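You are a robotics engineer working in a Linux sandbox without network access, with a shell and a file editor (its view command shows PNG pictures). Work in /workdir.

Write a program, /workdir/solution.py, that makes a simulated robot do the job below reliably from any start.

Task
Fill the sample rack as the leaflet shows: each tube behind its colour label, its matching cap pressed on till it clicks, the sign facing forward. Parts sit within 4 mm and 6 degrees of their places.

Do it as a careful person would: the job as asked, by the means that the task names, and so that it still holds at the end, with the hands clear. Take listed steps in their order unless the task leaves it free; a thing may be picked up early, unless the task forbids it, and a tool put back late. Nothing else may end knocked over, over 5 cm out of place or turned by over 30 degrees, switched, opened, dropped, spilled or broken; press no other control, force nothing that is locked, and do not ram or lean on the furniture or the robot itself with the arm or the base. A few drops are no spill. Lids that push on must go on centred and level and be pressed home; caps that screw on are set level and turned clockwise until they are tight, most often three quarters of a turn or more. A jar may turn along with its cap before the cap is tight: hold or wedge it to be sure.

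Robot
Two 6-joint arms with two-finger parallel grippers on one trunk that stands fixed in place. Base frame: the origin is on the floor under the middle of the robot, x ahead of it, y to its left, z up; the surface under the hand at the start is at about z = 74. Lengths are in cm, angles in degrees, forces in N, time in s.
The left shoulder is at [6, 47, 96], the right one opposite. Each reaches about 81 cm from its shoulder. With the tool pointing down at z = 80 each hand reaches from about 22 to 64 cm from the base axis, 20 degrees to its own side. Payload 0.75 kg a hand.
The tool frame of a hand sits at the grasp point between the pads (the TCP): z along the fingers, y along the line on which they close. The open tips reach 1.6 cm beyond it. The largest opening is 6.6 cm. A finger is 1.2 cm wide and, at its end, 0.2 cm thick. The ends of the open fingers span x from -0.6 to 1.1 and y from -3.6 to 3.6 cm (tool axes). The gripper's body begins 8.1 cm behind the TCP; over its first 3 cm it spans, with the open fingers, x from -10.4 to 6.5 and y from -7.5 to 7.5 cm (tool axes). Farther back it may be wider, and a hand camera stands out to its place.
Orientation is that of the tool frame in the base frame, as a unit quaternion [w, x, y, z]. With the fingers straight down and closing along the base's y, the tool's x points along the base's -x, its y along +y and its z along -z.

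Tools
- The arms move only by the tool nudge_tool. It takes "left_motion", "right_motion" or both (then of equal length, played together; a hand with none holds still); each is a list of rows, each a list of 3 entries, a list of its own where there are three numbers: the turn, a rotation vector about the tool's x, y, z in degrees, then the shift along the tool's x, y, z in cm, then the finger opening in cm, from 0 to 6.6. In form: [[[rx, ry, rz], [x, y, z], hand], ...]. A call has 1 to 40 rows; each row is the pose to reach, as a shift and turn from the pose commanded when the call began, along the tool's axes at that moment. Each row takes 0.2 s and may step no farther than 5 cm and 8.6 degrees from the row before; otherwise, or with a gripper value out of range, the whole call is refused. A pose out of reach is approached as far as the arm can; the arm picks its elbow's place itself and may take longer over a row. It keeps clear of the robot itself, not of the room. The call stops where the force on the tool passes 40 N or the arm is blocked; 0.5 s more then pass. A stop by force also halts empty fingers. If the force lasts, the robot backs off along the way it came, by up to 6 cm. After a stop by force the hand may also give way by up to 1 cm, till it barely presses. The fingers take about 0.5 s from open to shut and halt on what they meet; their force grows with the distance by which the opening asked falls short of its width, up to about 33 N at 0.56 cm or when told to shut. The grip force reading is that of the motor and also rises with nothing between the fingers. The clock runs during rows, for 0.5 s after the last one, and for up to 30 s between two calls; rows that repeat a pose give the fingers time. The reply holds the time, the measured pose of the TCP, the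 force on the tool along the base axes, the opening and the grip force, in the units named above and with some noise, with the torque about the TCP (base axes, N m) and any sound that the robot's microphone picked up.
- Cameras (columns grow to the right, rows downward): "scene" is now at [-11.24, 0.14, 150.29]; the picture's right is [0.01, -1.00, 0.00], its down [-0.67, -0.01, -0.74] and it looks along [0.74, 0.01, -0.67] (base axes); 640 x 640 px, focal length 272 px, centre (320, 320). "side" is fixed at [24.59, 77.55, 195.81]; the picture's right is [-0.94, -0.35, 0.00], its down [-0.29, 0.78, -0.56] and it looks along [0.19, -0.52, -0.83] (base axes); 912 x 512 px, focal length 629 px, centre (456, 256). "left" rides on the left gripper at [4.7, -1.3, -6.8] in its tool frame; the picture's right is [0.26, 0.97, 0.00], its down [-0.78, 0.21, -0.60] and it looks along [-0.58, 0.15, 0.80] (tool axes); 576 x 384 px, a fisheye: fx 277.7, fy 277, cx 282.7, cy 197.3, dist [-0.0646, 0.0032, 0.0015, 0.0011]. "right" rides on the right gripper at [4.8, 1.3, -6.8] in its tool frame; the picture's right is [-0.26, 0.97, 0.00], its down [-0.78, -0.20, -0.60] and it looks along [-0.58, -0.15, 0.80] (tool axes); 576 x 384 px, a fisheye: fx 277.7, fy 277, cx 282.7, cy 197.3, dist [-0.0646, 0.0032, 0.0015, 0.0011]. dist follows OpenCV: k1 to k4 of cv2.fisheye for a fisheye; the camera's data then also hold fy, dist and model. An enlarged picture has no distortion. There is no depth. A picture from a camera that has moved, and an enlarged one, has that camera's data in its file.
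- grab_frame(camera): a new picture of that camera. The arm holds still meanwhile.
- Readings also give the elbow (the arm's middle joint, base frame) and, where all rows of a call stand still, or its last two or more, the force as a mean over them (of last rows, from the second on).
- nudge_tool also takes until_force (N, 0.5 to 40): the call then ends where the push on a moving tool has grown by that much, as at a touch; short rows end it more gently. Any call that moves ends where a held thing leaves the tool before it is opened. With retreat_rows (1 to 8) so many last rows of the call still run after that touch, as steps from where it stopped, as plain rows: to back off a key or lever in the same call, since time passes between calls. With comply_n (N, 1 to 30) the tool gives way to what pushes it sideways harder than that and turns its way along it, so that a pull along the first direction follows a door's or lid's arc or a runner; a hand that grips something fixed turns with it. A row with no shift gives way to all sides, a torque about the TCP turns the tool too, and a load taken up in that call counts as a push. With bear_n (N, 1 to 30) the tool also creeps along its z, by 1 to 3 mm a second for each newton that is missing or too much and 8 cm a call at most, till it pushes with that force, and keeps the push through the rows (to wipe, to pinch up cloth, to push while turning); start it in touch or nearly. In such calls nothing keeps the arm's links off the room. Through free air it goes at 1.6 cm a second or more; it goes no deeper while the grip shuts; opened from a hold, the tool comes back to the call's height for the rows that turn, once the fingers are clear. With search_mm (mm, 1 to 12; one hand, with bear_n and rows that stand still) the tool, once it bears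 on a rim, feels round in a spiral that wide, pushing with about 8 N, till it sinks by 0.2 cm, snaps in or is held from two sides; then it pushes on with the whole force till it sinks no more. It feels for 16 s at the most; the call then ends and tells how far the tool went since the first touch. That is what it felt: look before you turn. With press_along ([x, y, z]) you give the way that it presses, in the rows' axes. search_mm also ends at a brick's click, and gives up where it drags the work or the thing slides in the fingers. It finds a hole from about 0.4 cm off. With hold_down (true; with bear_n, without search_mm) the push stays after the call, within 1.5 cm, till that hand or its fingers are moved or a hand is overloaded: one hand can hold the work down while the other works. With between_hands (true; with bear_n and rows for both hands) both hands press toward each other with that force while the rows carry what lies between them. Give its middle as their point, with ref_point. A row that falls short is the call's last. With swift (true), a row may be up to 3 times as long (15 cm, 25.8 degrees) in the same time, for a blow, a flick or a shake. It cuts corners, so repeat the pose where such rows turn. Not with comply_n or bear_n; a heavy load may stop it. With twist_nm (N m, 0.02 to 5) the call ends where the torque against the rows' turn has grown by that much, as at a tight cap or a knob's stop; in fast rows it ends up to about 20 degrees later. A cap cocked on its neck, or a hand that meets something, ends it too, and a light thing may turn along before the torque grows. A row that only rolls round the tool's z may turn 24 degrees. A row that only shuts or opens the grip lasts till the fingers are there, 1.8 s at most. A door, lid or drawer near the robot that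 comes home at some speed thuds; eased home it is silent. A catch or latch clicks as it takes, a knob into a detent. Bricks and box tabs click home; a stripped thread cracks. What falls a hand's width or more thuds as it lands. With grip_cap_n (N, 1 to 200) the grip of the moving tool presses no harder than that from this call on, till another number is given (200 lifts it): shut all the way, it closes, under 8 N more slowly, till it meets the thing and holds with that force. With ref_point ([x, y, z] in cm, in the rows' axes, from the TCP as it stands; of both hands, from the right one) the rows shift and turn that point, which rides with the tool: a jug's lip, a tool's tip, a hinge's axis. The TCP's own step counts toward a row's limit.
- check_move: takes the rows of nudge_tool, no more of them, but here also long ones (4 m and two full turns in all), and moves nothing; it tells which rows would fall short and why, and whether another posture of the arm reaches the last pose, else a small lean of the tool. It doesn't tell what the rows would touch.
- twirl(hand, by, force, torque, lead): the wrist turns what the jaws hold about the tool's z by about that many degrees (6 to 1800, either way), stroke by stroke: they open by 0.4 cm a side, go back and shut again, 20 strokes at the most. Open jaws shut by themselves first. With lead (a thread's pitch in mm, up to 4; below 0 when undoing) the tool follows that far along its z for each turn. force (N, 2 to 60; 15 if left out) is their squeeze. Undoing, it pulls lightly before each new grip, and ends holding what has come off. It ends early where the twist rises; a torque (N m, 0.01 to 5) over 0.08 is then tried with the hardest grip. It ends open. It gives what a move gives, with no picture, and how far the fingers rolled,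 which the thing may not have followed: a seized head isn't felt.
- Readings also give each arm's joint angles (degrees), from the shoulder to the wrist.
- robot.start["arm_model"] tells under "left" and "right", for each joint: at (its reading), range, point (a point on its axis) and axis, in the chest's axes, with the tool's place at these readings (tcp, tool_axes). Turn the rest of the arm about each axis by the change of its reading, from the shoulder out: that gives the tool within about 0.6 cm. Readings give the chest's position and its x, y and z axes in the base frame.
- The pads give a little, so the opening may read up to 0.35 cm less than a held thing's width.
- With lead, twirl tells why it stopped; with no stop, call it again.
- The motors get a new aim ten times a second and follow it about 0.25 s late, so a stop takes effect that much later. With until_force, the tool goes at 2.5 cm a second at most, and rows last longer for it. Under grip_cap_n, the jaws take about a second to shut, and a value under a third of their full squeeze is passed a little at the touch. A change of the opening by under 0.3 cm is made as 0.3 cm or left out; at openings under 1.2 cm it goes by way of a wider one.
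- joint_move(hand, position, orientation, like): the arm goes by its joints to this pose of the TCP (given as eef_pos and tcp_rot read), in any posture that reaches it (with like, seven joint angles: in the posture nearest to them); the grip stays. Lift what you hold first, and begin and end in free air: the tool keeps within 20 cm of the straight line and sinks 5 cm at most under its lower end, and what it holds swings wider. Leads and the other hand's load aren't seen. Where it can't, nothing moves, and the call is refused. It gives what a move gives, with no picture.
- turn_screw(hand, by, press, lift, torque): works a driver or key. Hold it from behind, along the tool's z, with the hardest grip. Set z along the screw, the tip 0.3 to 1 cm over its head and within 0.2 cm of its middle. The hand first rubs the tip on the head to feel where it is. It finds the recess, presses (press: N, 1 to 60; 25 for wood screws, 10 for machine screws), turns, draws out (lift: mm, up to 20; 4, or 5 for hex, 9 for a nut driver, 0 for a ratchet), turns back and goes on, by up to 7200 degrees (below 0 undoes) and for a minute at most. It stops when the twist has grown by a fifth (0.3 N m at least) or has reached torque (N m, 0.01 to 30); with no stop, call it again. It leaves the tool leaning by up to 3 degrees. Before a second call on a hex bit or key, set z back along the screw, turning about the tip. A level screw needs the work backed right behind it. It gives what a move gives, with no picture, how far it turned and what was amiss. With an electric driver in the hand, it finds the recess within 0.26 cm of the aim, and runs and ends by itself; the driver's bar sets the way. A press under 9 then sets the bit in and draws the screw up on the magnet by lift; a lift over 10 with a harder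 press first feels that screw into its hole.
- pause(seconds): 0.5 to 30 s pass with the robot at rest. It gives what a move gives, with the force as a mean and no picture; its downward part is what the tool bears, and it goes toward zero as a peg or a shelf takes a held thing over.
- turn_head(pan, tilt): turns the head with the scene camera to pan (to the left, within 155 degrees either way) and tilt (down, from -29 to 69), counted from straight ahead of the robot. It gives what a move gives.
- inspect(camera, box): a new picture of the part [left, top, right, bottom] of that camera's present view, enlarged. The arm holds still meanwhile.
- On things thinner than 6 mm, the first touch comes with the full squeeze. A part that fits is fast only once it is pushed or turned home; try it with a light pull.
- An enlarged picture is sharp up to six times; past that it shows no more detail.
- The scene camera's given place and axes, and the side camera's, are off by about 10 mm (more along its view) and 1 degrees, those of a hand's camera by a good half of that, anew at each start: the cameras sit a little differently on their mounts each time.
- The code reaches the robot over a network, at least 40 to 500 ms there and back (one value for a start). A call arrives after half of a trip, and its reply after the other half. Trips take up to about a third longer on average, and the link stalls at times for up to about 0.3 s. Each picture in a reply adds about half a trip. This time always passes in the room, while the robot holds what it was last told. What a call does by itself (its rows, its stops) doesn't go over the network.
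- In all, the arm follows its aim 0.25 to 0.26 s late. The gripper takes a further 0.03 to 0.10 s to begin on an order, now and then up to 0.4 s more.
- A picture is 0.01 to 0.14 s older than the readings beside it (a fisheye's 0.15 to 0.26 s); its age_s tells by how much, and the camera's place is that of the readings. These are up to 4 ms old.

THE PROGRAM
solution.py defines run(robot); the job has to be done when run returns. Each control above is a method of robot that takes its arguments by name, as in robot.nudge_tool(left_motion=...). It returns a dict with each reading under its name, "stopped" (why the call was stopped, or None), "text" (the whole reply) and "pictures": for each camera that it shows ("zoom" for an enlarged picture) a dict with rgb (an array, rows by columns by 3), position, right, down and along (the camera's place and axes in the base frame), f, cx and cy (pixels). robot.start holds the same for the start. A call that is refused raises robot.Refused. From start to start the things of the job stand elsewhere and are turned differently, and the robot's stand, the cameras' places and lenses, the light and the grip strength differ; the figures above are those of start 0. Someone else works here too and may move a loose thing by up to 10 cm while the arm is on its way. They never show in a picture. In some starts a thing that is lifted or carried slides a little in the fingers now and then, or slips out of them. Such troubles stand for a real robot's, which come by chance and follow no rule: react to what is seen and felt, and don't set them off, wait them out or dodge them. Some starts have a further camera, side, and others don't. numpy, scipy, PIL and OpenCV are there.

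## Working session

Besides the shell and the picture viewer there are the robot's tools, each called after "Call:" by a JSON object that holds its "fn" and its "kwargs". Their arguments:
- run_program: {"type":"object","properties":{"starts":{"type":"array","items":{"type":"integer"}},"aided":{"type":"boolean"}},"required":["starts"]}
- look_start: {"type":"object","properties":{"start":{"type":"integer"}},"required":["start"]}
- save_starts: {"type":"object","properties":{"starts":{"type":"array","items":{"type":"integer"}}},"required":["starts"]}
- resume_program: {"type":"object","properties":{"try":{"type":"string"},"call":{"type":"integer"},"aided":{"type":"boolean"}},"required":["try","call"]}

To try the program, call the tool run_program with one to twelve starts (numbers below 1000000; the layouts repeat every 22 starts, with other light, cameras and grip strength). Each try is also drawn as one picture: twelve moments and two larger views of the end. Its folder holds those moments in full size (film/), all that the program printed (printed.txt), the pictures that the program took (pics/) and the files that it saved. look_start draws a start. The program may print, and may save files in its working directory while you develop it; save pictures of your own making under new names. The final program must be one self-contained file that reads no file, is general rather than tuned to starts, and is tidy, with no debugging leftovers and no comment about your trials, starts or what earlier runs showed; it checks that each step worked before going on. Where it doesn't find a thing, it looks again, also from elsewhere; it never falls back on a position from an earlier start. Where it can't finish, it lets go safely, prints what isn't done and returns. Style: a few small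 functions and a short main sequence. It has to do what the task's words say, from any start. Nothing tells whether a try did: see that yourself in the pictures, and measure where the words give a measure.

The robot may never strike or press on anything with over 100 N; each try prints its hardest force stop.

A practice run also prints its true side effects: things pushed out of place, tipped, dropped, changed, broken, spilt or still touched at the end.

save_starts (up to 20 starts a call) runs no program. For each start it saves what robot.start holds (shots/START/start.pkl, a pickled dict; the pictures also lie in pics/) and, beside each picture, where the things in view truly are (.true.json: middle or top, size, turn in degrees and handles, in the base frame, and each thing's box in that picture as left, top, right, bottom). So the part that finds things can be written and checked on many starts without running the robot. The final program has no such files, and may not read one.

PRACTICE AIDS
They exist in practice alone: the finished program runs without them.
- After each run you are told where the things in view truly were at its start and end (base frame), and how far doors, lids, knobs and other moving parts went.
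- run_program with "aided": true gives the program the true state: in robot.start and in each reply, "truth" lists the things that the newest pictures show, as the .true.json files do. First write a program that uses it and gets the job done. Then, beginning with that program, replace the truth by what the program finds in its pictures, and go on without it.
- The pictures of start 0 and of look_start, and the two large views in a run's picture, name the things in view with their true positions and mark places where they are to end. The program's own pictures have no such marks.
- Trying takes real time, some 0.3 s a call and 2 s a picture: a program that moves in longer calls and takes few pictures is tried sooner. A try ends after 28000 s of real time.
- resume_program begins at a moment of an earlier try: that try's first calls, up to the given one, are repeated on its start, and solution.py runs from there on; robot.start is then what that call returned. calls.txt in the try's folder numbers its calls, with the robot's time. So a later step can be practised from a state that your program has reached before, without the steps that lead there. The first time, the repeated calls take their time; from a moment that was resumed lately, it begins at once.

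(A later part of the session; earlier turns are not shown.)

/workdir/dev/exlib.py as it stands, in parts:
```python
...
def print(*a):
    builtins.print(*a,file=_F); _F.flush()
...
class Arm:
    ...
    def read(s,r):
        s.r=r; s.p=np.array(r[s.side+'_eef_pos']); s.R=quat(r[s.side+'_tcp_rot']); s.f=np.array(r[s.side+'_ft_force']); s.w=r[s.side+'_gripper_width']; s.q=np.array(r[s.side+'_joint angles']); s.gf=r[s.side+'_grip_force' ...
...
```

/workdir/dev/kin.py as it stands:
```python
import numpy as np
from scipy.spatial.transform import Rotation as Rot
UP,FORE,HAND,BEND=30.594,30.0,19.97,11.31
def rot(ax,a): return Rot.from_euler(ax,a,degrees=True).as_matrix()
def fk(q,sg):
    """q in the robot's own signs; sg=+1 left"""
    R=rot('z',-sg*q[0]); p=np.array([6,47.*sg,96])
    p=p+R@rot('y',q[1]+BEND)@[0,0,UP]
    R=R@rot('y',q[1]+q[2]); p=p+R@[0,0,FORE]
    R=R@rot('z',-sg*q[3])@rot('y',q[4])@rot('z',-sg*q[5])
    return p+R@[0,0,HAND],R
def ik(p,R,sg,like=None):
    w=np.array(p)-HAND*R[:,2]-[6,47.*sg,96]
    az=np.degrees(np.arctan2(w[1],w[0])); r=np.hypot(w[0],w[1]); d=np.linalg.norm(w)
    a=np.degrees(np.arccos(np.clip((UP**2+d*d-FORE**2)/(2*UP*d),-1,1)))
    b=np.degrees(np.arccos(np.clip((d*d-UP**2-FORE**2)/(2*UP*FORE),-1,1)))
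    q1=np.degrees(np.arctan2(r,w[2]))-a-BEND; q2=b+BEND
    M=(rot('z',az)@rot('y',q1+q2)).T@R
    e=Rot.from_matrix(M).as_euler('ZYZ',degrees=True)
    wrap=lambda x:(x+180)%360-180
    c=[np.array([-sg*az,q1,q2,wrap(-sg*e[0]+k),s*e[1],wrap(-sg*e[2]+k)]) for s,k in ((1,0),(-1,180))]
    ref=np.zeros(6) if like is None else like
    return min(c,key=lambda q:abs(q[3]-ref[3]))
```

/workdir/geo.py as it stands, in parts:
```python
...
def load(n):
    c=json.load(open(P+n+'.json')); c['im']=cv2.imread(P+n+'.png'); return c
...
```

View /workdir/start0/pics/000_scene.png

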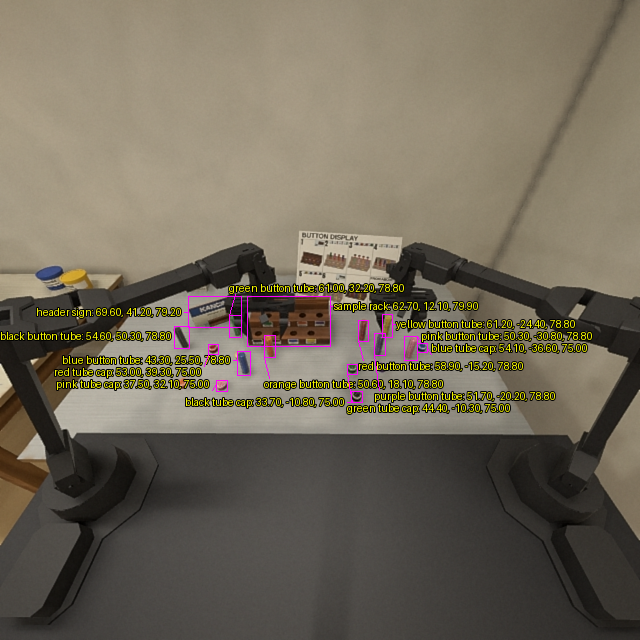

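```bash
cd /workdir && ls runs/007_start19/pics | head -30; head -45 all_truth.txt; cat a5.py; cat a7.py
```

```text
000_left.json
000_left.png
000_right.json
000_right.png
000_scene.json
000_scene.png
000_side.json
000_side.png
003_scene.json
003_scene.png
004_zoom.json
004_zoom.png
005_zoom.json
005_zoom.png
006_zoom.json
006_zoom.png
009_zoom.json
009_zoom.png
012_zoom.json
012_zoom.png
014_zoom.json
014_zoom.png
016_zoom.json
016_zoom.png
019_zoom.json
019_zoom.png
021_zoom.json
021_zoom.png
024_zoom.json
024_zoom.png
== 0 ['scene', 'right', 'left', 'side'] [32.92, 12.94, 102.71] [37.54, -18.44, 101.25] [0.9, 42.3] [0.01, 0.0, 95.99] [-1.1240e+01  1.4000e-01  1.5029e+02]
   sample rack [62.7, 12.1, 79.9] [30.0, 14.6, 11.8] -89.0 0 [74.0, 85.8]
   black button tube [54.6, 50.3, 78.8] [2.7, 2.7, 9.5] -45.0 0 [74.0, 83.5]
   red button tube [58.9, -15.2, 78.8] [2.7, 2.7, 9.5] -67.0 0 [74.0, 83.5]
   blue button tube [43.3, 25.5, 78.8] [2.7, 2.7, 9.5] -112.0 0 [74.0, 83.5]
   yellow button tube [61.2, -24.4, 78.8] [2.7, 2.7, 9.5] -121.0 0 [74.0, 83.5]
   green button tube [61.0, 32.2, 78.8] [2.7, 2.7, 9.5] -62.0 0 [74.0, 83.5]
   pink button tube [50.3, -30.8, 78.8] [2.7, 2.7, 9.5] -87.0 0 [74.0, 83.5]
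   orange button tube [50.6, 18.1, 78.8] [2.7, 2.7, 9.5] -106.0 0 [74.0, 83.5]
   purple button tube [51.7, -20.2, 78.8] [2.7, 2.7, 9.5] -67.0 0 [74.0, 83.5]
   header sign [69.6, 41.2, 79.2] [20.0, 0.5, 9.5] -59.0 0 [74.5, 84.0]
   black tube cap [33.7, -10.8, 75.0] [3.2, 3.2, 1.9] 140.0 0 [74.0, 75.9]
   red tube cap [53.0, 39.3, 75.0] [3.2, 3.2, 1.9] -5.0 0 [74.0, 75.9]
   blue tube cap [54.1, -36.6, 75.0] [3.2, 3.2, 1.9] -163.0 0 [74.0, 75.9]
   yellow tube cap [49.8, 28.9, 75.0] [3.2, 3.2, 1.9] -116.0 0 [74.0, 75.9]
   green tube cap [44.4, -10.3, 75.0] [3.2, 3.2, 1.9] -124.0 0 [74.0, 75.9]
   pink tube cap [37.5, 32.1, 75.0] [3.2, 3.2, 1.9] -45.0 0 [74.0, 75.9]
== 1 ['scene', 'right', 'left', 'side'] [34.18, 9.28, 101.87] [31.55, -16.09, 104.81] [-1.0, 40.8] [0.0, 0.0, 95.99] [-11.11  -0.17 150.53]
   sample rack [62.4, 6.0, 79.9] [30.0, 14.6, 11.8] 6.0 0 [74.0, 85.8]
   black button tube [58.9, 35.0, 78.8] [2.7, 2.7, 9.5] -91.0 0 [74.0, 83.5]
   red button tube [53.6, -18.2, 78.8] [2.7, 2.7, 9.5] 66.0 0 [74.0, 83.5]
   blue button tube [51.4, 26.6, 78.8] [2.7, 2.7, 9.5] -124.0 0 [74.0, 83.5]
   yellow button tube [63.4, -24.8, 78.8] [2.7, 2.7, 9.5] -62.0 0 [74.0, 83.5]
   green button tube [61.0, 28.4, 78.8] [2.7, 2.7, 9.5] -84.0 0 [74.0, 83.5]
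   pink button tube [59.6, -39.1, 78.8] [2.7, 2.7, 9.5] -111.0 0 [74.0, 83.5]
   orange button tube [52.9, 21.0, 78.8] [2.7, 2.7, 9.5] -63.0 0 [74.0, 83.5]
   purple button tube [52.2, -31.5, 78.8] [2.7, 2.7, 9.5] -112.0 0 [74.0, 83.5]
   header sign [68.5, 32.2, 79.2] [20.0, 0.5, 9.5] -79.0 0 [74.5, 84.0]
   black tube cap [35.9, -23.9, 75.0] [3.2, 3.2, 1.9] 125.0 0 [74.0, 75.9]
   red tube cap [51.3, 33.6, 75.0] [3.2, 3.2, 1.9] -42.0 0 [74.0, 75.9]
   blue tube cap [37.6, -40.9, 75.0] [3.2, 3.2, 1.9] 122.0 0 [74.0, 75.9]
   yellow tube cap [34.5, 12.2, 75.0] [3.2, 3.2, 1.9] -77.0 0 [74.0, 75.9]
   green tube cap [32.8, -10.3, 75.0] [3.2, 3.2, 1.9] 106.0 0 [74.0, 75.9]
   pink tube cap [43.6, 23.8, 75.0] [3.2, 3.2, 1.9] -61.0 0 [74.0, 75.9]
== 2 ['scene', 'right', 'left', 'side'] [31.42, 16.44, 110.36] [33.01, -12.83, 101.31] [6.6, 59.3] [-0.01, 0.02, 95.99] [-13.23   0.86 147.74]
   sample rack [58.0, 10.1, 79.9] [30.0, 14.6, 11.8] -95.0 0 [74.0, 85.8]
   black button tube [52.2, 49.6, 78.8] [2.7, 2.7, 9.5] -55.0 0 [74.0, 83.5]
   red button tube [41.4, -2.2, 78.8] [2.7, 2.7, 9.5] -120.0 0 [74.0, 83.5]
   blue button tube [52.1, 38.1, 78.8] [2.7, 2.7, 9.5] -64.0 0 [74.0, 83.5]
   yellow button tube [63.0, -13.3, 78.8] [2.7, 2.7, 9.5] -127.0 0 [74.0, 83.5]
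   green button tube [51.8, 44.1, 78.8] [2.7, 2.7, 9.5] -81.0 0 [74.0, 83.5]
   pink button tube [58.8, -35.9, 78.8] [2.7, 2.7, 9.5] -54.0 0 [74.0, 83.5]
   orange button tube [51.9, 32.5, 78.8] [2.7, 2.7, 9.5] -82.0 0 [74.0, 83.5]
   purple button tube [54.5, -9.3, 78.8] [2.7, 2.7, 9.5] -103.0 0 [74.0, 83.5]
   header sign [63.1, 41.5, 79.2] [20.0, 0.5, 9.5] -60.0 0 [74.5, 84.0]
import pickle,sys,warnings; warnings.simplefilter('ignore'); sys.path.insert(0,'dev')
from vis0 import *
from kin import *
from scipy.optimize import least_squares
np.set_printoptions(precision=2,suppress=True,linewidth=200)
obs=[o for o in pickle.load(open('obs2.pkl','rb')) if o['info']['frac']>.62 and o['info']['good'].sum()>250 and o['side']!='scene']
def levers(q,sg):
    a=np.radians([q[1]+BEND,q[1]+q[2]]); p,R=fk(q,sg); Rz=rot('z',-sg*q[0]); t=(Rz.T@R[:,2])[0]
    return np.sin(a[0]),np.sin(a[1]),t
for run in sorted({o['run'] for o in obs}):
  for side,sg in (('left',1),('right',-1)):
    O=[o for o in obs if o['run']==run and o['side']==side]
    for o in O: o['qq']=ik(o['tool'][:3,3],o['tool'][:3,:3],sg,o['q'])
    M0=inv(O[0]['tool'])@O[0]['pose']
    def pred(x,o,mode):
        d=x[:6].copy(); s=levers(o['qq'],sg)
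        if mode>=1: d[1]+=x[15]*s[0]+x[16]*s[1]; d[2]+=x[17]*s[1]+x[18]*s[2]; d[4]+=x[19]*s[2]
        if mode>=2: d+=x[20:26]*np.tanh((o['qc']-o['qq'])*5)
        p,R=fk(o['qq']+d,sg); return frame(R,p)
    def res(x,mode):
        out=[]
        for o in O:
            K=o['K']@twist([0,0,x[12],x[13],x[14],0])
            e=untwist(inv(pred(x,o,mode)@M0@twist(x[6:12]))@K@inv(o['T'])); out.append(e*[1,1,1,3,3,3])
        return np.r_[np.concatenate(out),x[12:15]*[.5,3,3],x[:12]*.02,x[15:]*.02]
    for mode in (0,1,2):
        r=least_squares(res,np.zeros(26),args=(mode,),loss='soft_l1',f_scale=.3); x=r.x
        e=r.fun[:6*len(O)].reshape(-1,6)/[1,1,1,3,3,3]
        print(run[-7:],side,len(O),'dq',x[:6],'mount',x[6:12],'rms',np.sqrt((e**2).mean(0)), x[15:20] if mode else '',x[20:] if mode>1 else '')
    E=np.array([np.r_[np.degrees(Rot.from_matrix(pred(x,o,2)[:3,:3]@o['tool'][:3,:3].T).as_rotvec()),pred(x,o,2)[:3,3]-o['tool'][:3,3]] for o in O]); print('   tool err mean',E.mean(0),'sd',E.std(0))
import pickle,sys,warnings; warnings.simplefilter('ignore'); sys.path.insert(0,'dev')
from vis0 import *
import vis0
from scipy.optimize import least_squares
np.set_printoptions(precision=3,suppress=True,linewidth=200)
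data=pickle.load(open('fing.pkl','rb'))
he={('runs/007_start11','left'):[0.27,-0.78,-0.38,-0.02,-0.1,-1.83],('runs/007_start11','right'):[-0.33,0.29,-0.59,-0.56,-0.16,-0.98],('runs/007_start19','left'):[0.41,-0.04,0.86,0.1,-0.1,-0.11],('runs/007_start19','right'):[0.34,1.13,0.22,-0.35,-0.18,0.14],('runs/007_start7','left'):[0.27,-0.05,-0.29,0.47,0.29,-0.25],('runs/007_start7','right'):[-0.41,-0.64,0.9,0.27,-0.29,-0.78]}
obs=pickle.load(open('obs2.pkl','rb')); keys=list(he)
M0={k:[inv(o['tool'])@o['pose'] for o in obs if (o['run'],o['side'])==k][0] for k in keys}
d=[d for d in data if d['key']==keys[2]][0]; v=d['v']; M=M0[keys[2]]@twist(he[keys[2]])
def ray(x,y): return M[:3,:3]@np.r_[((np.array([x,y])+.5)/1.35-.5+[0,150]-v.mid)/v.f,1]
c=M[:3,3]
def on_y(px,y): r=ray(*px); return c+r*(y-c[1])/r[1]
for n,a,b in (('top',(252,76),(471,128)),('low',(252,104),(456,150)),('A',(60,445),(521,445))): print(n,on_y(a,-3.3),on_y(b,3.3))
def lines(g,w):
    x1,x2,z1,xa,t,xb,yb=g; out=[]
    for s in (-1,1):
        for a,b,inw,n in (((x2,0,z1),(xa,0,-3),(1,1,0),24),((x1,t,z1),(xb,yb,-1.5),(-1,-1,0),20),((x1,0,z1),(x2,0,z1),(0,1,-1),3)):
            a,b,inw=[np.array(p,float)*[1,s,1] for p in (a,b,inw)]
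            for k in (np.arange(n)+1)/(n+1): out.append(np.r_[a+(b-a)*k+[0,s*w/2,0],unit(b-a),inw])
    return np.array(out)
g=np.array([.35,-.3,1.6,-.9,.15,1.,1.7]); X=np.array([he[k] for k in keys]); X0=X.copy()
for reach in (14,10,8,5,4,3,2,2):
    O=[]
    for d in data:
        i=keys.index(d['key']); T=inv(M0[d['key']]@twist(X[i])); E=lines(g,d['w']); u,n=contour(d['v'],T,E)
        F=cv2.GaussianBlur(d['v'].rgb.astype(np.float32),(0,0),.7)
        off,st=find_edges(F,u,n,np.ones(len(u),int),reach); ok=(st>.25)&d['v'].inside(u)
        O.append((d,i,u+n*off[:,None],n,ok))
    def res(x):
        g=x[:7]; X=x[7:].reshape(6,6); out=[((X-X0)*[3,3,3,8,8,8]).ravel()*.5]
        for d,i,u,n,ok in O:
            p=d['v'].pixels(app(inv(M0[d['key']]@twist(X[i])),lines(g,d['w'])[:,:3])); out.append((((p-u)*n).sum(1))[ok])
        return np.concatenate(out)
    r=least_squares(res,np.r_[g,X.ravel()],loss='cauchy',f_scale=reach/6); g=r.x[:7]; X=r.x[7:].reshape(6,6)
    print(reach,g,np.median(abs(r.fun[36:])),np.mean(abs(r.fun[36:])<.7))
print(X-X0)
ims=[]
for d,i,u,n,ok in O[::3]:
    p=d['v'].pixels(app(inv(M0[d['key']]@twist(X[i])),lines(g,d['w'])[:,:3]))
    ims.append(draw(d['v'],dict(u=p,good=abs(((p-u)*n).sum(1))<.7))[170:480,30:540])
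cv2.imwrite('v/a.png',np.vstack([np.hstack(ims[:3]),np.hstack(ims[3:])]))
```

```bash
cd /workdir && python3 mont.py v/m.png 3 560 runs/007_start19/pics/003_scene.png runs/007_start19/pics/004_zoom.png runs/007_start19/pics/005_zoom.png runs/007_start19/pics/009_zoom.png runs/007_start19/pics/014_zoom.png runs/007_start19/pics/019_zoom.png; cat mont.py; cat start0/pics/000_left.json; python3 -c "
import pickle
s=pickle.load(open('shots/0/start.pkl','rb'))
print(s.keys()); print(s['text'])"
```

```text
import sys,cv2,numpy as np
# usage: mont.py out cols size files...
out,cols,size=sys.argv[1],int(sys.argv[2]),int(sys.argv[3])
ims=[]
for f in sys.argv[4:]:
    im=cv2.imread(f); h,w=im.shape[:2]; k=size/w
    im=cv2.resize(im,(size,int(h*k)),interpolation=cv2.INTER_AREA if k<1 else cv2.INTER_CUBIC)
    lab='/'.join(f.split('/')[-3::2]) if '/pics/' in f else f.split('/')[-1]
    cv2.putText(im,lab,(3,14),0,0.45,(0,0,0),3);cv2.putText(im,lab,(3,14),0,0.45,(0,255,255),1)
    ims.append(im)
H=max(i.shape[0] for i in ims)
ims=[np.pad(i,((0,H-i.shape[0]),(0,0),(0,0))) for i in ims]
while len(ims)%cols: ims.append(ims[0]*0)
cv2.imwrite(out,np.vstack([np.hstack(ims[i:i+cols]) for i in range(0,len(ims),cols)]))
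{"position": [28.13, 11.64, 109.43], "right": [-0.255, 0.9669, 0.009], "down": [0.7799, 0.2001, 0.5931], "along": [0.5717, 0.1582, -0.8051], "f": 277.7, "cx": 282.7, "cy": 197.3, "fy": 277.0, "dist": [-0.0646, 0.0032, 0.0015, 0.0011], "model": "fisheye", "age_s": 0.249}dict_keys(['stopped', 'text', 'time_s', 'left_eef_pos', 'left_tcp_rot', 'left_ft_force', 'left_moment', 'left_gripper_width', 'left_grip_force', 'left_joint angles', 'left_elbow', 'right_eef_pos', 'right_tcp_rot', 'right_ft_force', 'right_moment', 'right_gripper_width', 'right_grip_force', 'right_joint angles', 'right_elbow', 'chest position', 'chest axes', 'head pan, tilt', 'pictures', 'arm_model'])
time_s: 0.0
left_eef_pos: [32.92, 12.94, 102.71]
left_tcp_rot: [-0.003, 0.001, 1.0, 0.004]
left_ft_force: [0.2, -0.8, -0.2]
left_moment: [0.04, 0.06, 0.0]
left_gripper_width: 6.61
left_grip_force: 0.1
left_joint angles: [51.7, 15.1, 0.0, 76.2, 0.0, 89.2, 51.5]
left_elbow: [14.39, 36.3, 123.41]
right_eef_pos: [37.54, -18.44, 101.25]
right_tcp_rot: [-0.004, -0.001, 1.0, -0.004]
right_ft_force: [-0.1, 1.1, 0.0]
right_moment: [-0.01, -0.02, 0.0]
right_gripper_width: 6.61
right_grip_force: 0.1
right_joint angles: [42.2, 13.7, 0.0, 81.1, 0.0, 85.9, 42.0]
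right_elbow: [15.61, -38.29, 123.73]
chest position: [0.01, 0.0, 95.99]
chest axes: [[1.0, 0.0, 0.0], [0.0, 1.0, 0.0], [0.0, 0.0, 1.0]]
head pan, tilt: [0.9, 42.3]
```

View /workdir/v/m.png

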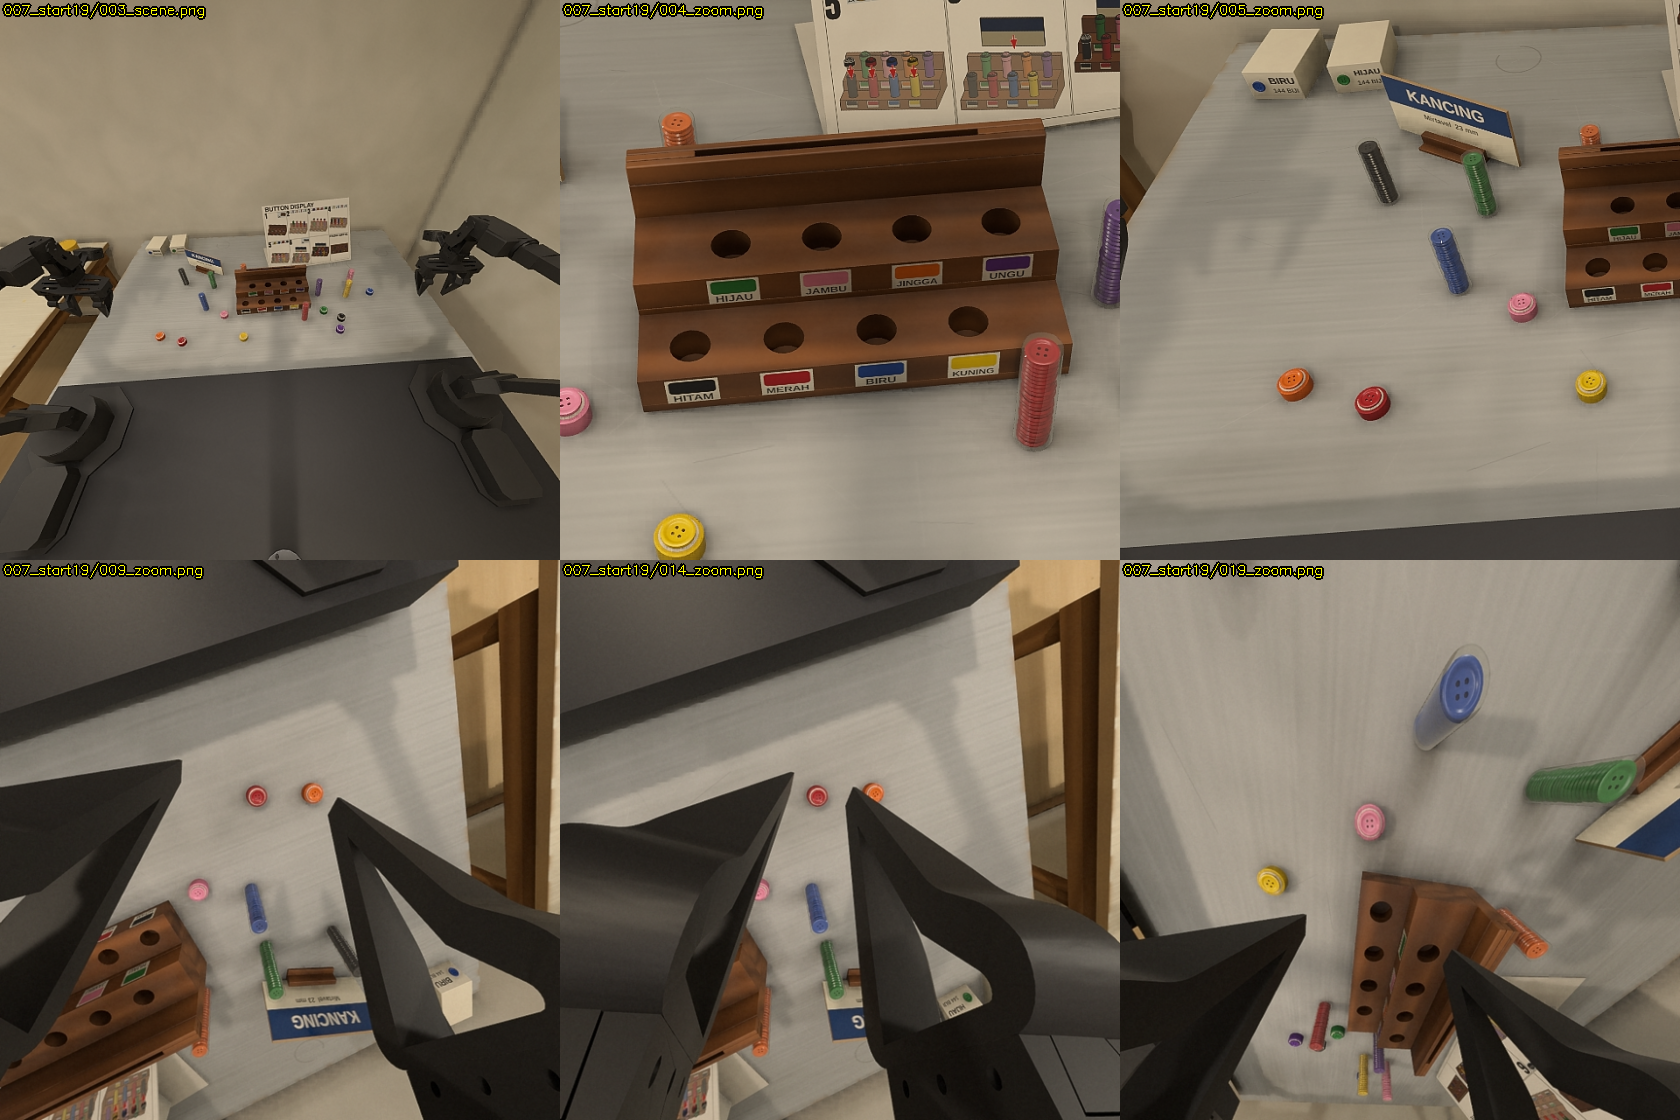

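```bash
cd /workdir && cat > b1.py <<'E'
import re,numpy as np
txt=open('all_truth.txt').read().split('== ')[1:]
for t in txt:
    n=t.split()[0]; L={}
    for m in re.finditer(r'^\s+([a-z ]+) (\[[^\]]*\]) (\[[^\]]*\]) (\S+)',t,re.M): L[m[1]]=(np.array(eval(m[2])),float(m[4]))
    if 'header sign' not in L: print(n,'no sign');continue
    p,y=L['header sign']; u=np.array([np.cos(np.radians(y)),np.sin(np.radians(y)),0]); nrm=np.array([-u[1],u[0],0])
    out=[]
    for sg in (1,-1):
        sh=np.array([6,47*sg,96]); best=99
        for s in (-8.5,0,8.5):
            b=99
            for t_ in range(-75,76,5):
                w=p+u*s+[0,0,3.5]+20*(np.array([0,0,1])*np.cos(np.radians(t_))+u*np.sin(np.radians(t_)))
                d=np.linalg.norm(w-sh)
                if d<b: b,bt=d,t_
            out.append(f'{b:.0f}({bt})')
    far=max(min(np.linalg.norm(v[0][:2]-[6,47]),np.linalg.norm(v[0][:2]-[6,-47])) for k,v in L.items() if 'tube' in k)
    r=L['sample rack']
    print(n,'sign',p[:2],y,'plane d',round(abs((p-[6,47,96])@nrm)),out[:3],'| rack',r[0][:2],r[1],'| far',round(far))
E
python3 b1.py
```

```text
0 sign [69.6 41.2] -59.0 plane d 52 ['53(-65)', '55(-70)', '59(-75)'] | rack [62.7 12.1] -89.0 | far 62
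1 sign [68.5 32.2] -79.0 plane d 59 ['59(-55)', '59(-65)', '61(-70)'] | rack [62.4  6. ] 6.0 | far 62
2 sign [63.1 41.5] -60.0 plane d 47 ['47(-60)', '49(-70)', '52(-70)'] | rack [58.  10.1] -95.0 | far 66
3 sign [72.8 18.2] -76.0 plane d 58 ['61(-70)', '63(-75)', '67(-75)'] | rack [61.9 -9.2] -99.0 | far 66
4 sign [73.4 34.5] -122.0 plane d 64 ['66(70)', '64(60)', '64(50)'] | rack [62.2 14.3] 2.0 | far 66
5 sign [64.  15.3] -51.0 plane d 25 ['43(-75)', '49(-75)', '57(-75)'] | rack [ 61.9 -10.8] -101.0 | far 59
6 sign [69.4 17.9] -110.0 plane d 70 ['70(10)', '70(-25)', '70(-45)'] | rack [ 61.2 -11.1] -74.0 | far 62
7 sign [77.7 27.5] -111.0 plane d 74 ['74(50)', '74(30)', '74(-5)'] | rack [54.4 -0.1] -96.0 | far 64
8 sign [66.7 19.9] -96.0 plane d 63 ['63(-40)', '63(-55)', '64(-65)'] | rack [ 60.  -10.4] -102.0 | far 61
9 sign [77.4 23. ] -127.0 plane d 71 ['73(70)', '72(60)', '71(50)'] | rack [55.4  1.4] -94.0 | far 61
10 sign [76.3 38.8] -87.0 plane d 70 ['70(-15)', '70(-40)', '70(-55)'] | rack [60.3 10.1] -77.0 | far 63
11 sign [62.  29.5] -89.0 plane d 56 ['56(-35)', '56(-55)', '57(-65)'] | rack [56.2 -1.5] -92.0 | far 58
12 sign [72.8 17.9] -129.0 plane d 70 ['71(65)', '70(55)', '70(40)'] | rack [ 58.6 -10.9] -90.0 | far 66
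13 sign [66.7 30.9] -88.0 plane d 60 ['60(-35)', '60(-55)', '61(-65)'] | rack [50.9 -0.6] 155.0 | far 63
14 sign [63.6 32.8] -65.0 plane d 46 ['48(-65)', '50(-70)', '54(-75)'] | rack [56.5 -0.7] -100.0 | far 62
15 sign [70.5 40.7] -82.0 plane d 63 ['63(-25)', '63(-50)', '63(-60)'] | rack [58.9  9. ] -93.0 | far 63
16 sign [75.6 18.1] -103.0 plane d 74 ['75(-15)', '74(-45)', '74(-60)'] | rack [55.  -5.9] 5.0 | far 64
17 sign [74.6 16.9] -102.0 plane d 73 ['74(-25)', '73(-50)', '74(-60)'] | rack [ 58.6 -10.2] -87.0 | far 68
18 sign [70.4 20.1] -126.0 plane d 68 ['68(60)', '68(50)', '68(30)'] | rack [ 63.7 -10.8] -79.0 | far 64
19 sign [74.3 30.1] -118.0 plane d 68 ['69(65)', '68(50)', '68(35)'] | rack [53.7 -1.3] -88.0 | far 70
20 sign [61.2 26.1] -75.0 plane d 48 ['49(-65)', '51(-70)', '54(-75)'] | rack [56.1  3. ] 5.0 | far 62
21 sign [62.8 39.8] -112.0 plane d 55 ['56(60)', '55(50)', '56(25)'] | rack [57.6  9.7] -85.0 | far 64
```

```bash
cd /workdir && ls runs/005_start11/pics runs/006_start11/pics; cat runs/006_start11/out.txt | cut -c1-230 | head -40
```

```text
runs/005_start11/pics:
000_left.json
000_left.png
000_right.json
000_right.png
000_scene.json
000_scene.png
000_side.json
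000_side.png
098_left.json
098_left.png
101_left.json
101_left.png
112_left.json
112_left.png
116_scene.json
116_scene.png

runs/006_start11/pics:
000_left.json
000_left.png
000_right.json
000_right.png
000_scene.json
000_scene.png
000_side.json
000_side.png
003_left.json
003_left.png
007_left.json
007_left.png
008_zoom.json
008_zoom.png
013_left.json
013_left.png
014_zoom.json
014_zoom.png
016_left.json
016_left.png
018_zoom.json
018_zoom.png
021_left.json
021_left.png
026_left.json
026_left.png
027_zoom.json
027_zoom.png
028_zoom.json
028_zoom.png
029_zoom.json
029_zoom.png
2.2  r p [ 30.29 -44.87 104.88] err [ 0.29  0.13 -0.12] [0.23 0.23 0.  ] f [10.   0.8  3.9] w 6.61 0.1 q [  4.8 -21.7 114.    0.3  87.9   4.8]  
5.0  l p [52.14 37.63 95.39] err [ 0.04 -0.17 -0.11] [-0.91  0.37  0.14] f [ 8.5 -2.   3.5] w 5.49 0.1 q [ 11.1   9.5 102.1   1.3  43.6  -0.6]  
7.1  l p [52.22 37.63 87.15] err [ 0.12 -0.17  0.65] [-1.05 -0.54  0.37] f [ 3.2 -1.3  4.4] w 5.49 0.0 q [ 11.1  16.9 109.6   1.7  27.9  -1. ]  
8.1 settle l p [52.18 37.8  86.48] err [ 0.2  -0.17  0.63] [-1.11 -0.62  0.24] f [3.4 0.1 4.7] w 5.49 0.1 q [ 11.2  17.7 109.7   0.2  27.5  -0.3]  
10.5  l p [52.33 37.42 82.11] err [ 0.23 -0.38  0.61] [-1.05 -0.45 -0.11] f [ 2.8 -1.6  5.1] w 5.49 0.0 q [ 11.3  23.3 111.4   2.5  19.7  -2.1]  
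11.5 settle l p [52.22 37.83 81.52] err [ 0.35 -0.35  0.63] [-1.12 -0.76  0.23] f [ 3.8 -1.1  5.2] w 5.49 0.1 q [ 11.3  23.9 111.7  -0.6  19.2   0.9]  
12.6 settle l p [52.03 37.81 81.36] err [ 0.28 -0.34  0.49] [-0.97 -0.85  0.15] f [2.7 0.  2.6] w 5.49 0.1 q [ 11.3  24.  111.9  -0.2  19.2   0. ]  
15.2 shut l p [51.89 37.86 81.26] err [ 0.14 -0.29  0.39] [-0.8  -0.28  0.18] f [-1.4  0.5  4.9] w 2.58 25.8 q [ 11.4  24.  111.9  -0.6  19.6   0.4]  
{'name': 'green button tube', 'centre': [51.8, 37.1, 78.8], 'size': [2.7, 2.7, 9.5], 'yaw': -120.0, 'tilt': 5, 'foot_top_z': [74.0, 83.7]}
17.7 lift l p [51.25 38.   93.12] err [-0.5  -0.15 -1.75] [-0.29  2.02  0.02] f [-0.7 -0.2 -6.7] w 2.58 26.4 q [ 11.3  10.8 104.3  -0.2  42.9  -0.2]  
{'name': 'green button tube', 'centre': [51.2, 37.8, 90.7], 'size': [2.7, 2.7, 9.5], 'yaw': -119.0, 'tilt': 5, 'foot_top_z': [85.8, 95.6]}
20.1 over l p [52.01 10.4  97.28] err [-0.09  0.35  0.28] [-0.17  0.22  0.37] f [-14.1  11.8  -4.5] w 2.58 26.4 q [38.4 31.1 65.1  0.3 59.   0. ]  
{'name': 'green button tube', 'centre': [51.9, 9.7, 94.8], 'size': [2.7, 2.7, 9.5], 'yaw': -145.0, 'tilt': 5, 'foot_top_z': [89.9, 99.7]}
22.0  l p [52.35 10.   87.89] err [ 0.25 -0.05  0.89] [-0.55 -0.26  0.22] f [ 2.1 -2.2  3.4] w 2.58 26.0 q [38.5 36.6 74.1  0.3 43.9 -0.2]  
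23.1 settle l p [52.14 10.09 86.92] err [ 0.29 -0.01  0.81] [-0.8  -0.51  0.27] f [ 2.8 -2.2  4.2] w 2.58 25.5 q [38.6 37.  75.3  0.2 42.4 -0.2]  
24.1 settle l p [51.91 10.14 86.69] err [0.1  0.08 0.5 ] [-0.57 -0.07  0.35] f [-7.1  7.7  0.6] w 2.58 26.2 q [38.7 37.1 75.3  0.1 43.   0. ]  
{'name': 'green button tube', 'centre': [51.6, 9.3, 84.1], 'size': [2.7, 2.7, 9.5], 'yaw': -146.0, 'tilt': 5, 'foot_top_z': [79.2, 88.9]} [52.1  10.05 77.5 ]
```

```bash
cd /workdir && P=runs/006_start11/pics; python3 mont.py v/m.png 3 560 $P/008_zoom.png $P/014_zoom.png $P/018_zoom.png $P/027_zoom.png $P/028_zoom.png $P/029_zoom.png
```

```text
(no output)
```

View /workdir/v/m.png

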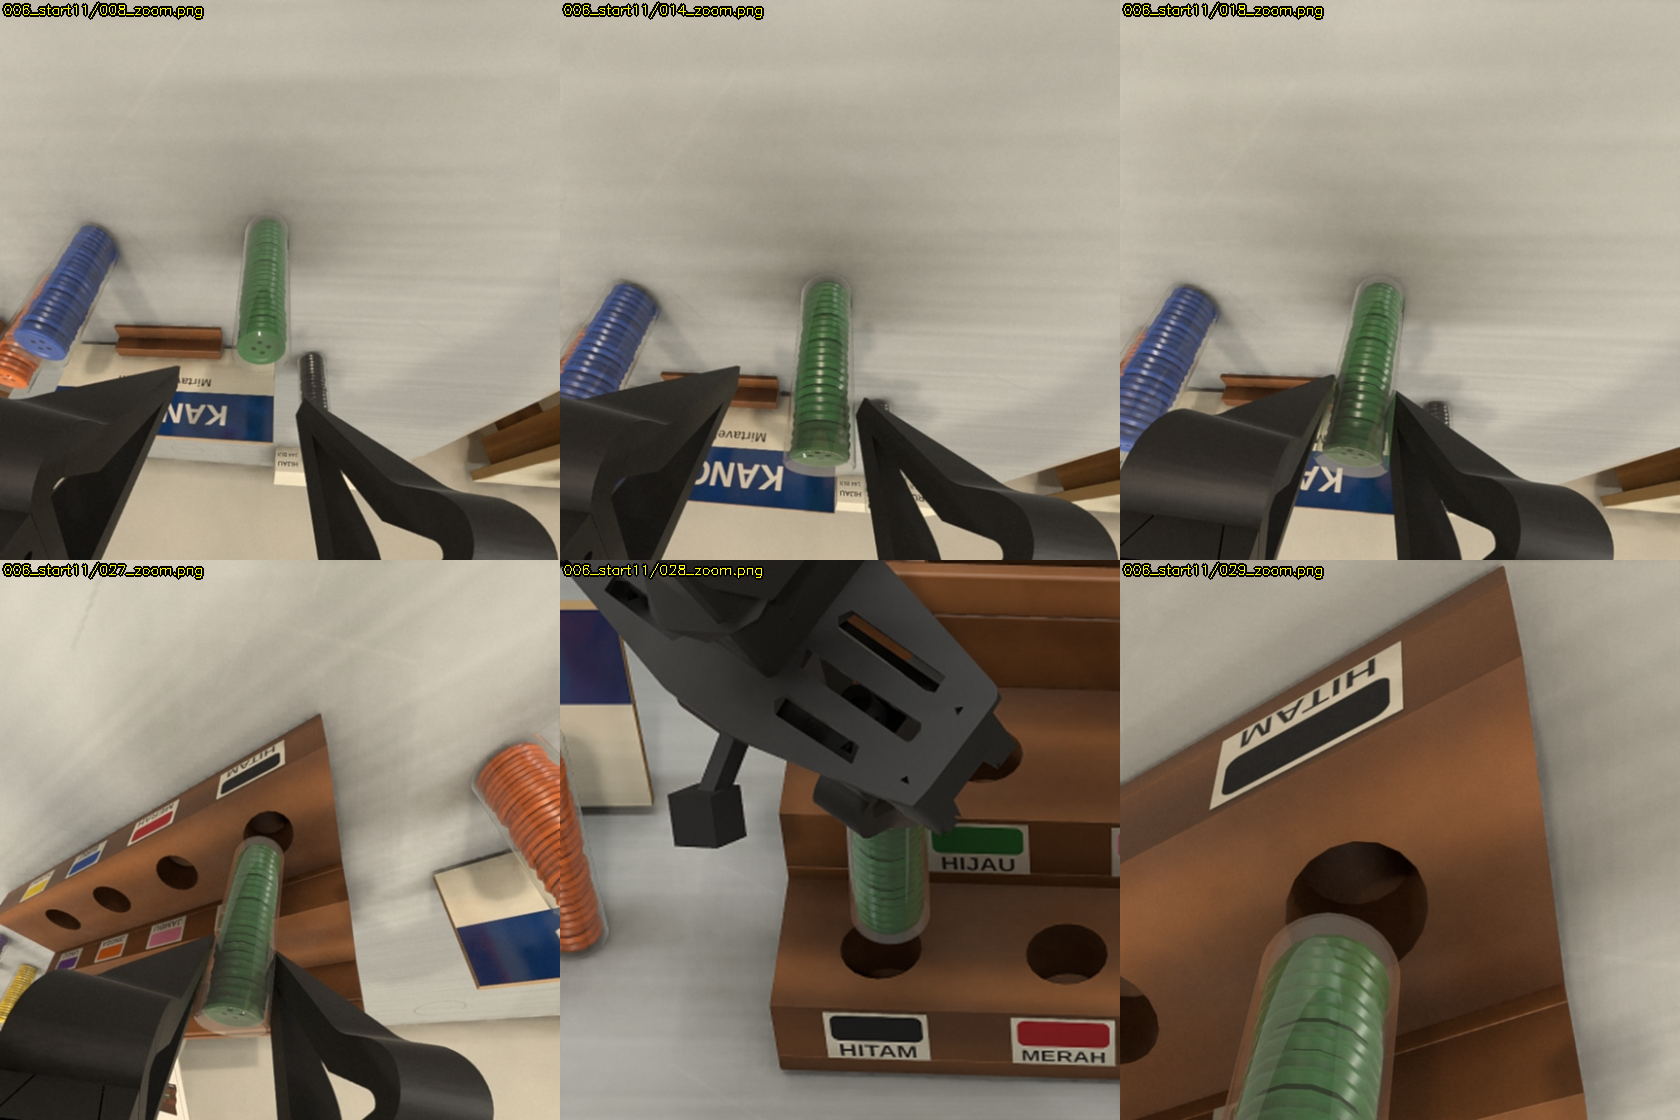

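```bash
cd /workdir && cat > b2.py <<'E'
import pickle,sys,warnings; warnings.simplefilter('ignore'); sys.path.insert(0,'dev')
from kin import *
np.set_printoptions(precision=2,suppress=True,linewidth=200)
def quat(q): return Rot.from_quat([q[1],q[2],q[3],q[0]]).as_matrix()
def jac(q,sg):
    p,R=fk(q,sg); J=[]
    for e in np.eye(6):
        p2,R2=fk(q+e*1e-3,sg); J.append(np.r_[(p2-p)/100,Rot.from_matrix(R2@R.T).as_rotvec()]/np.radians(1e-3))
    return np.array(J)
for run in ('007_start7','007_start11','007_start19'):
    L=pickle.load(open(f'runs/{run}/log.pkl','rb'))
    for side,sg in (('left',1),('right',-1)):
        D=[];prev=None
        for d in L:
            if 'cmd' not in d or d['cmd'][0]!=side: continue
            qr=np.array(d[side+'_joint angles'])[[0,1,3,4,5,6]]
            q=ik(d[side+'_eef_pos'],quat(d[side+'_tcp_rot']),sg,qr); qc=ik(d['cmd'][1],d['cmd'][2],sg,qr)
            tau=jac(q,sg)@np.r_[d[side+'_ft_force'],d[side+'_moment']]
            if prev is not None and d['tag']=='pose': D.append((q,qc-q,q-prev,tau))
            prev=q
        q,u,dq,tau=[np.array(x) for x in zip(*D)]
        print(run,side)
        for j in range(6):
            a,b=dq[:,j]>2,dq[:,j]<-2; k=np.polyfit(u[:,j],tau[:,j],1)
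            print('  ',j,'lead+ %.2f sd %.2f  lead- %.2f sd %.2f'%(u[a,j].mean(),u[a,j].std(),u[b,j].mean(),u[b,j].std()),'K',k,'res',np.std(tau[:,j]-np.polyval(k,u[:,j])).round(3))
        if side=='left' and run=='007_start7':
            o=np.argsort(q[:,1]); print(np.c_[q[:,1],q[:,2],dq[:,1],u[:,1],tau[:,1],dq[:,2],u[:,2],tau[:,2]][o])
print(L[5]['text'])
E
python3 b2.py
```

```text
007_start7 left
   0 lead+ 0.33 sd 0.35  lead- 0.25 sd 0.34 K [ 0.09 -0.26] res 0.576
   1 lead+ 0.76 sd 0.26  lead- -0.87 sd 0.46 K [-0.31  0.13] res 1.259
   2 lead+ 0.26 sd 0.28  lead- -0.58 sd 0.31 K [-4.18 -0.73] res 2.479
   3 lead+ -0.92 sd 0.46  lead- -0.52 sd 0.57 K [0.   0.02] res 0.227
   4 lead+ 0.07 sd 0.40  lead- -0.22 sd 0.23 K [1.74 0.12] res 2.112
   5 lead+ 0.47 sd 0.63  lead- 0.73 sd 0.45 K [-0.01 -0.01] res 0.026
[[-34.75 140.9  -36.3   -0.35  -0.33  28.16   0.2   -3.56]
 [-19.02 133.31 -28.32  -0.22   0.09  38.3    0.13  -3.44]
 [-18.59 136.66  -6.96  -1.03  -0.08  18.39  -0.24  -3.3 ]
 [-16.31 124.15  -1.16  -0.71   1.65  -0.88  -0.84   1.52]
 [-15.15 125.03 -41.83  -1.01  -0.14  43.91  -0.07  -3.64]
 [-11.63 118.27 -49.43  -0.34   0.08  60.94  -0.12  -3.59]
 [ -3.57 128.62  31.18   0.37   0.35 -12.27  -0.92   3.03]
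 [ -1.12 118.88 -15.64  -1.13   0.51  22.01   0.52  -3.39]
 [  0.41 138.52  14.46   0.5   -1.39  10.79   0.67  -1.55]
 [  1.55 112.73 -22.07  -1.1    0.58  32.01  -0.07  -3.63]
 [  4.28 109.37  -0.09  -0.97  -0.74  10.39   0.38  -4.06]
 [  5.08 130.29  12.24   1.11  -1.46   9.93   0.24  -1.18]
 [  7.36 135.39  15.27   0.52  -1.95   9.43   0.24  -1.98]
 [  9.29  95.01  -0.01  -0.33   1.26 -12.7   -0.8    2.72]
 [  9.3  107.71  -0.33  -0.22   2.01  -0.33  -1.05   2.01]
 [  9.64 108.04 -32.18  -0.93   0.22  60.01   0.11  -3.52]
 [ 10.62 128.6   15.25   0.84  -1.73   8.17   0.6   -1.33]
 [ 14.51  96.87  -6.72  -1.73   0.19  11.4    0.49  -3.8 ]
 [ 21.23  85.47  39.82   0.84   0.82 -51.19  -0.7    4.05]
 [ 22.4  105.06  11.13   0.8   -2.02   7.86   0.7   -1.69]
 [ 23.62  80.73  24.74   0.7    0.44 -38.15  -0.61   3.68]
 [ 24.54 101.72  10.63   1.29  -2.04   7.63   0.33  -1.67]
 [ 26.67  81.12  30.24   0.76   0.97 -47.5   -0.53   4.2 ]
 [ 36.67  51.72  32.39   1.     1.7  -57.65  -0.8    4.74]
 [ 37.8   57.33  56.82   0.42   2.48 -75.98   0.14   5.35]
 [ 41.82  48.03   5.15   0.69   1.93  -3.69  -0.4    5.04]]
007_start7 right
   0 lead+ 0.19 sd 0.13  lead- -0.13 sd 0.24 K [-0.93  0.02] res 0.548
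   1 lead+ 0.52 sd 0.20  lead- -1.32 sd 0.40 K [-0.08  0.18] res 1.489
   2 lead+ 0.46 sd 0.24  lead- -0.49 sd 0.27 K [-5.65  0.41] res 2.196
   3 lead+ -0.09 sd 0.32  lead- 0.20 sd 0.38 K [-0.01 -0.01] res 0.216
   4 lead+ 0.15 sd 0.30  lead- -0.29 sd 0.14 K [2.12 0.49] res 2.327
   5 lead+ 0.13 sd 0.50  lead- -0.11 sd 0.46 K [-0.01 -0.01] res 0.03
007_start11 left
   0 lead+ 0.20 sd 0.10  lead- 0.24 sd 0.26 K [-0.49  0.03] res 0.436
   1 lead+ 0.87 sd 0.14  lead- -0.87 sd 0.32 K [ 0.22 -0.08] res 1.516
   2 lead+ 0.24 sd 0.21  lead- -0.82 sd 0.31 K [-6.27 -1.24] res 1.777
   3 lead+ -0.68 sd 0.40  lead- -0.01 sd 0.38 K [-0.13 -0.03] res 0.259
   4 lead+ 0.21 sd 0.29  lead- -0.11 sd 0.16 K [3.84 0.36] res 2.214
   5 lead+ 0.08 sd 0.40  lead- 0.37 sd 0.54 K [-0.04  0.01] res 0.033
007_start11 right
   0 lead+ 0.10 sd 0.11  lead- -0.10 sd 0.18 K [-1.63 -0.04] res 0.504
   1 lead+ 0.58 sd 0.20  lead- -1.08 sd 0.42 K [-0.13  0.01] res 1.33
   2 lead+ 0.34 sd 0.20  lead- -0.54 sd 0.20 K [-6.27 -0.3 ] res 1.675
   3 lead+ -0.08 sd 0.52  lead- 0.21 sd 0.39 K [-0.07  0.03] res 0.204
   4 lead+ 0.20 sd 0.22  lead- -0.26 sd 0.16 K [2.87 0.37] res 1.937
   5 lead+ 0.00 sd 0.43  lead- -0.06 sd 0.51 K [-0.  0.] res 0.026
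007_start19 left
   0 lead+ 0.33 sd 0.31  lead- -0.06 sd 0.21 K [-0.4 -0.1] res 0.728
   1 lead+ 0.70 sd 0.32  lead- -1.18 sd 0.45 K [0.05 0.03] res 1.092
   2 lead+ 0.28 sd 0.33  lead- -0.46 sd 0.33 K [-4.38 -0.38] res 2.535
   3 lead+ -0.39 sd 0.46  lead- -0.36 sd 0.42 K [0.1  0.03] res 0.2
   4 lead+ 0.07 sd 0.28  lead- -0.13 sd 0.39 K [0.62 0.02] res 2.229
   5 lead+ 0.32 sd 0.59  lead- 0.09 sd 0.53 K [-0.01 -0.01] res 0.037
007_start19 right
   0 lead+ 0.13 sd 0.20  lead- -0.21 sd 0.21 K [-0.05  0.06] res 0.502
   1 lead+ 0.51 sd 0.39  lead- -1.08 sd 0.36 K [-0.38  0.04] res 1.438
   2 lead+ 0.44 sd 0.34  lead- -0.38 sd 0.47 K [-4.28  0.46] res 2.772
   3 lead+ -0.25 sd 0.29  lead- -0.02 sd 0.30 K [-0.13  0.04] res 0.182
   4 lead+ 0.02 sd 0.39  lead- -0.37 sd 0.37 K [0.35 0.27] res 2.142
   5 lead+ 0.18 sd 0.39  lead- -0.02 sd 0.48 K [-0.01  0.  ] res 0.036
3.56 times; it has an f, cx and cy of its own
```

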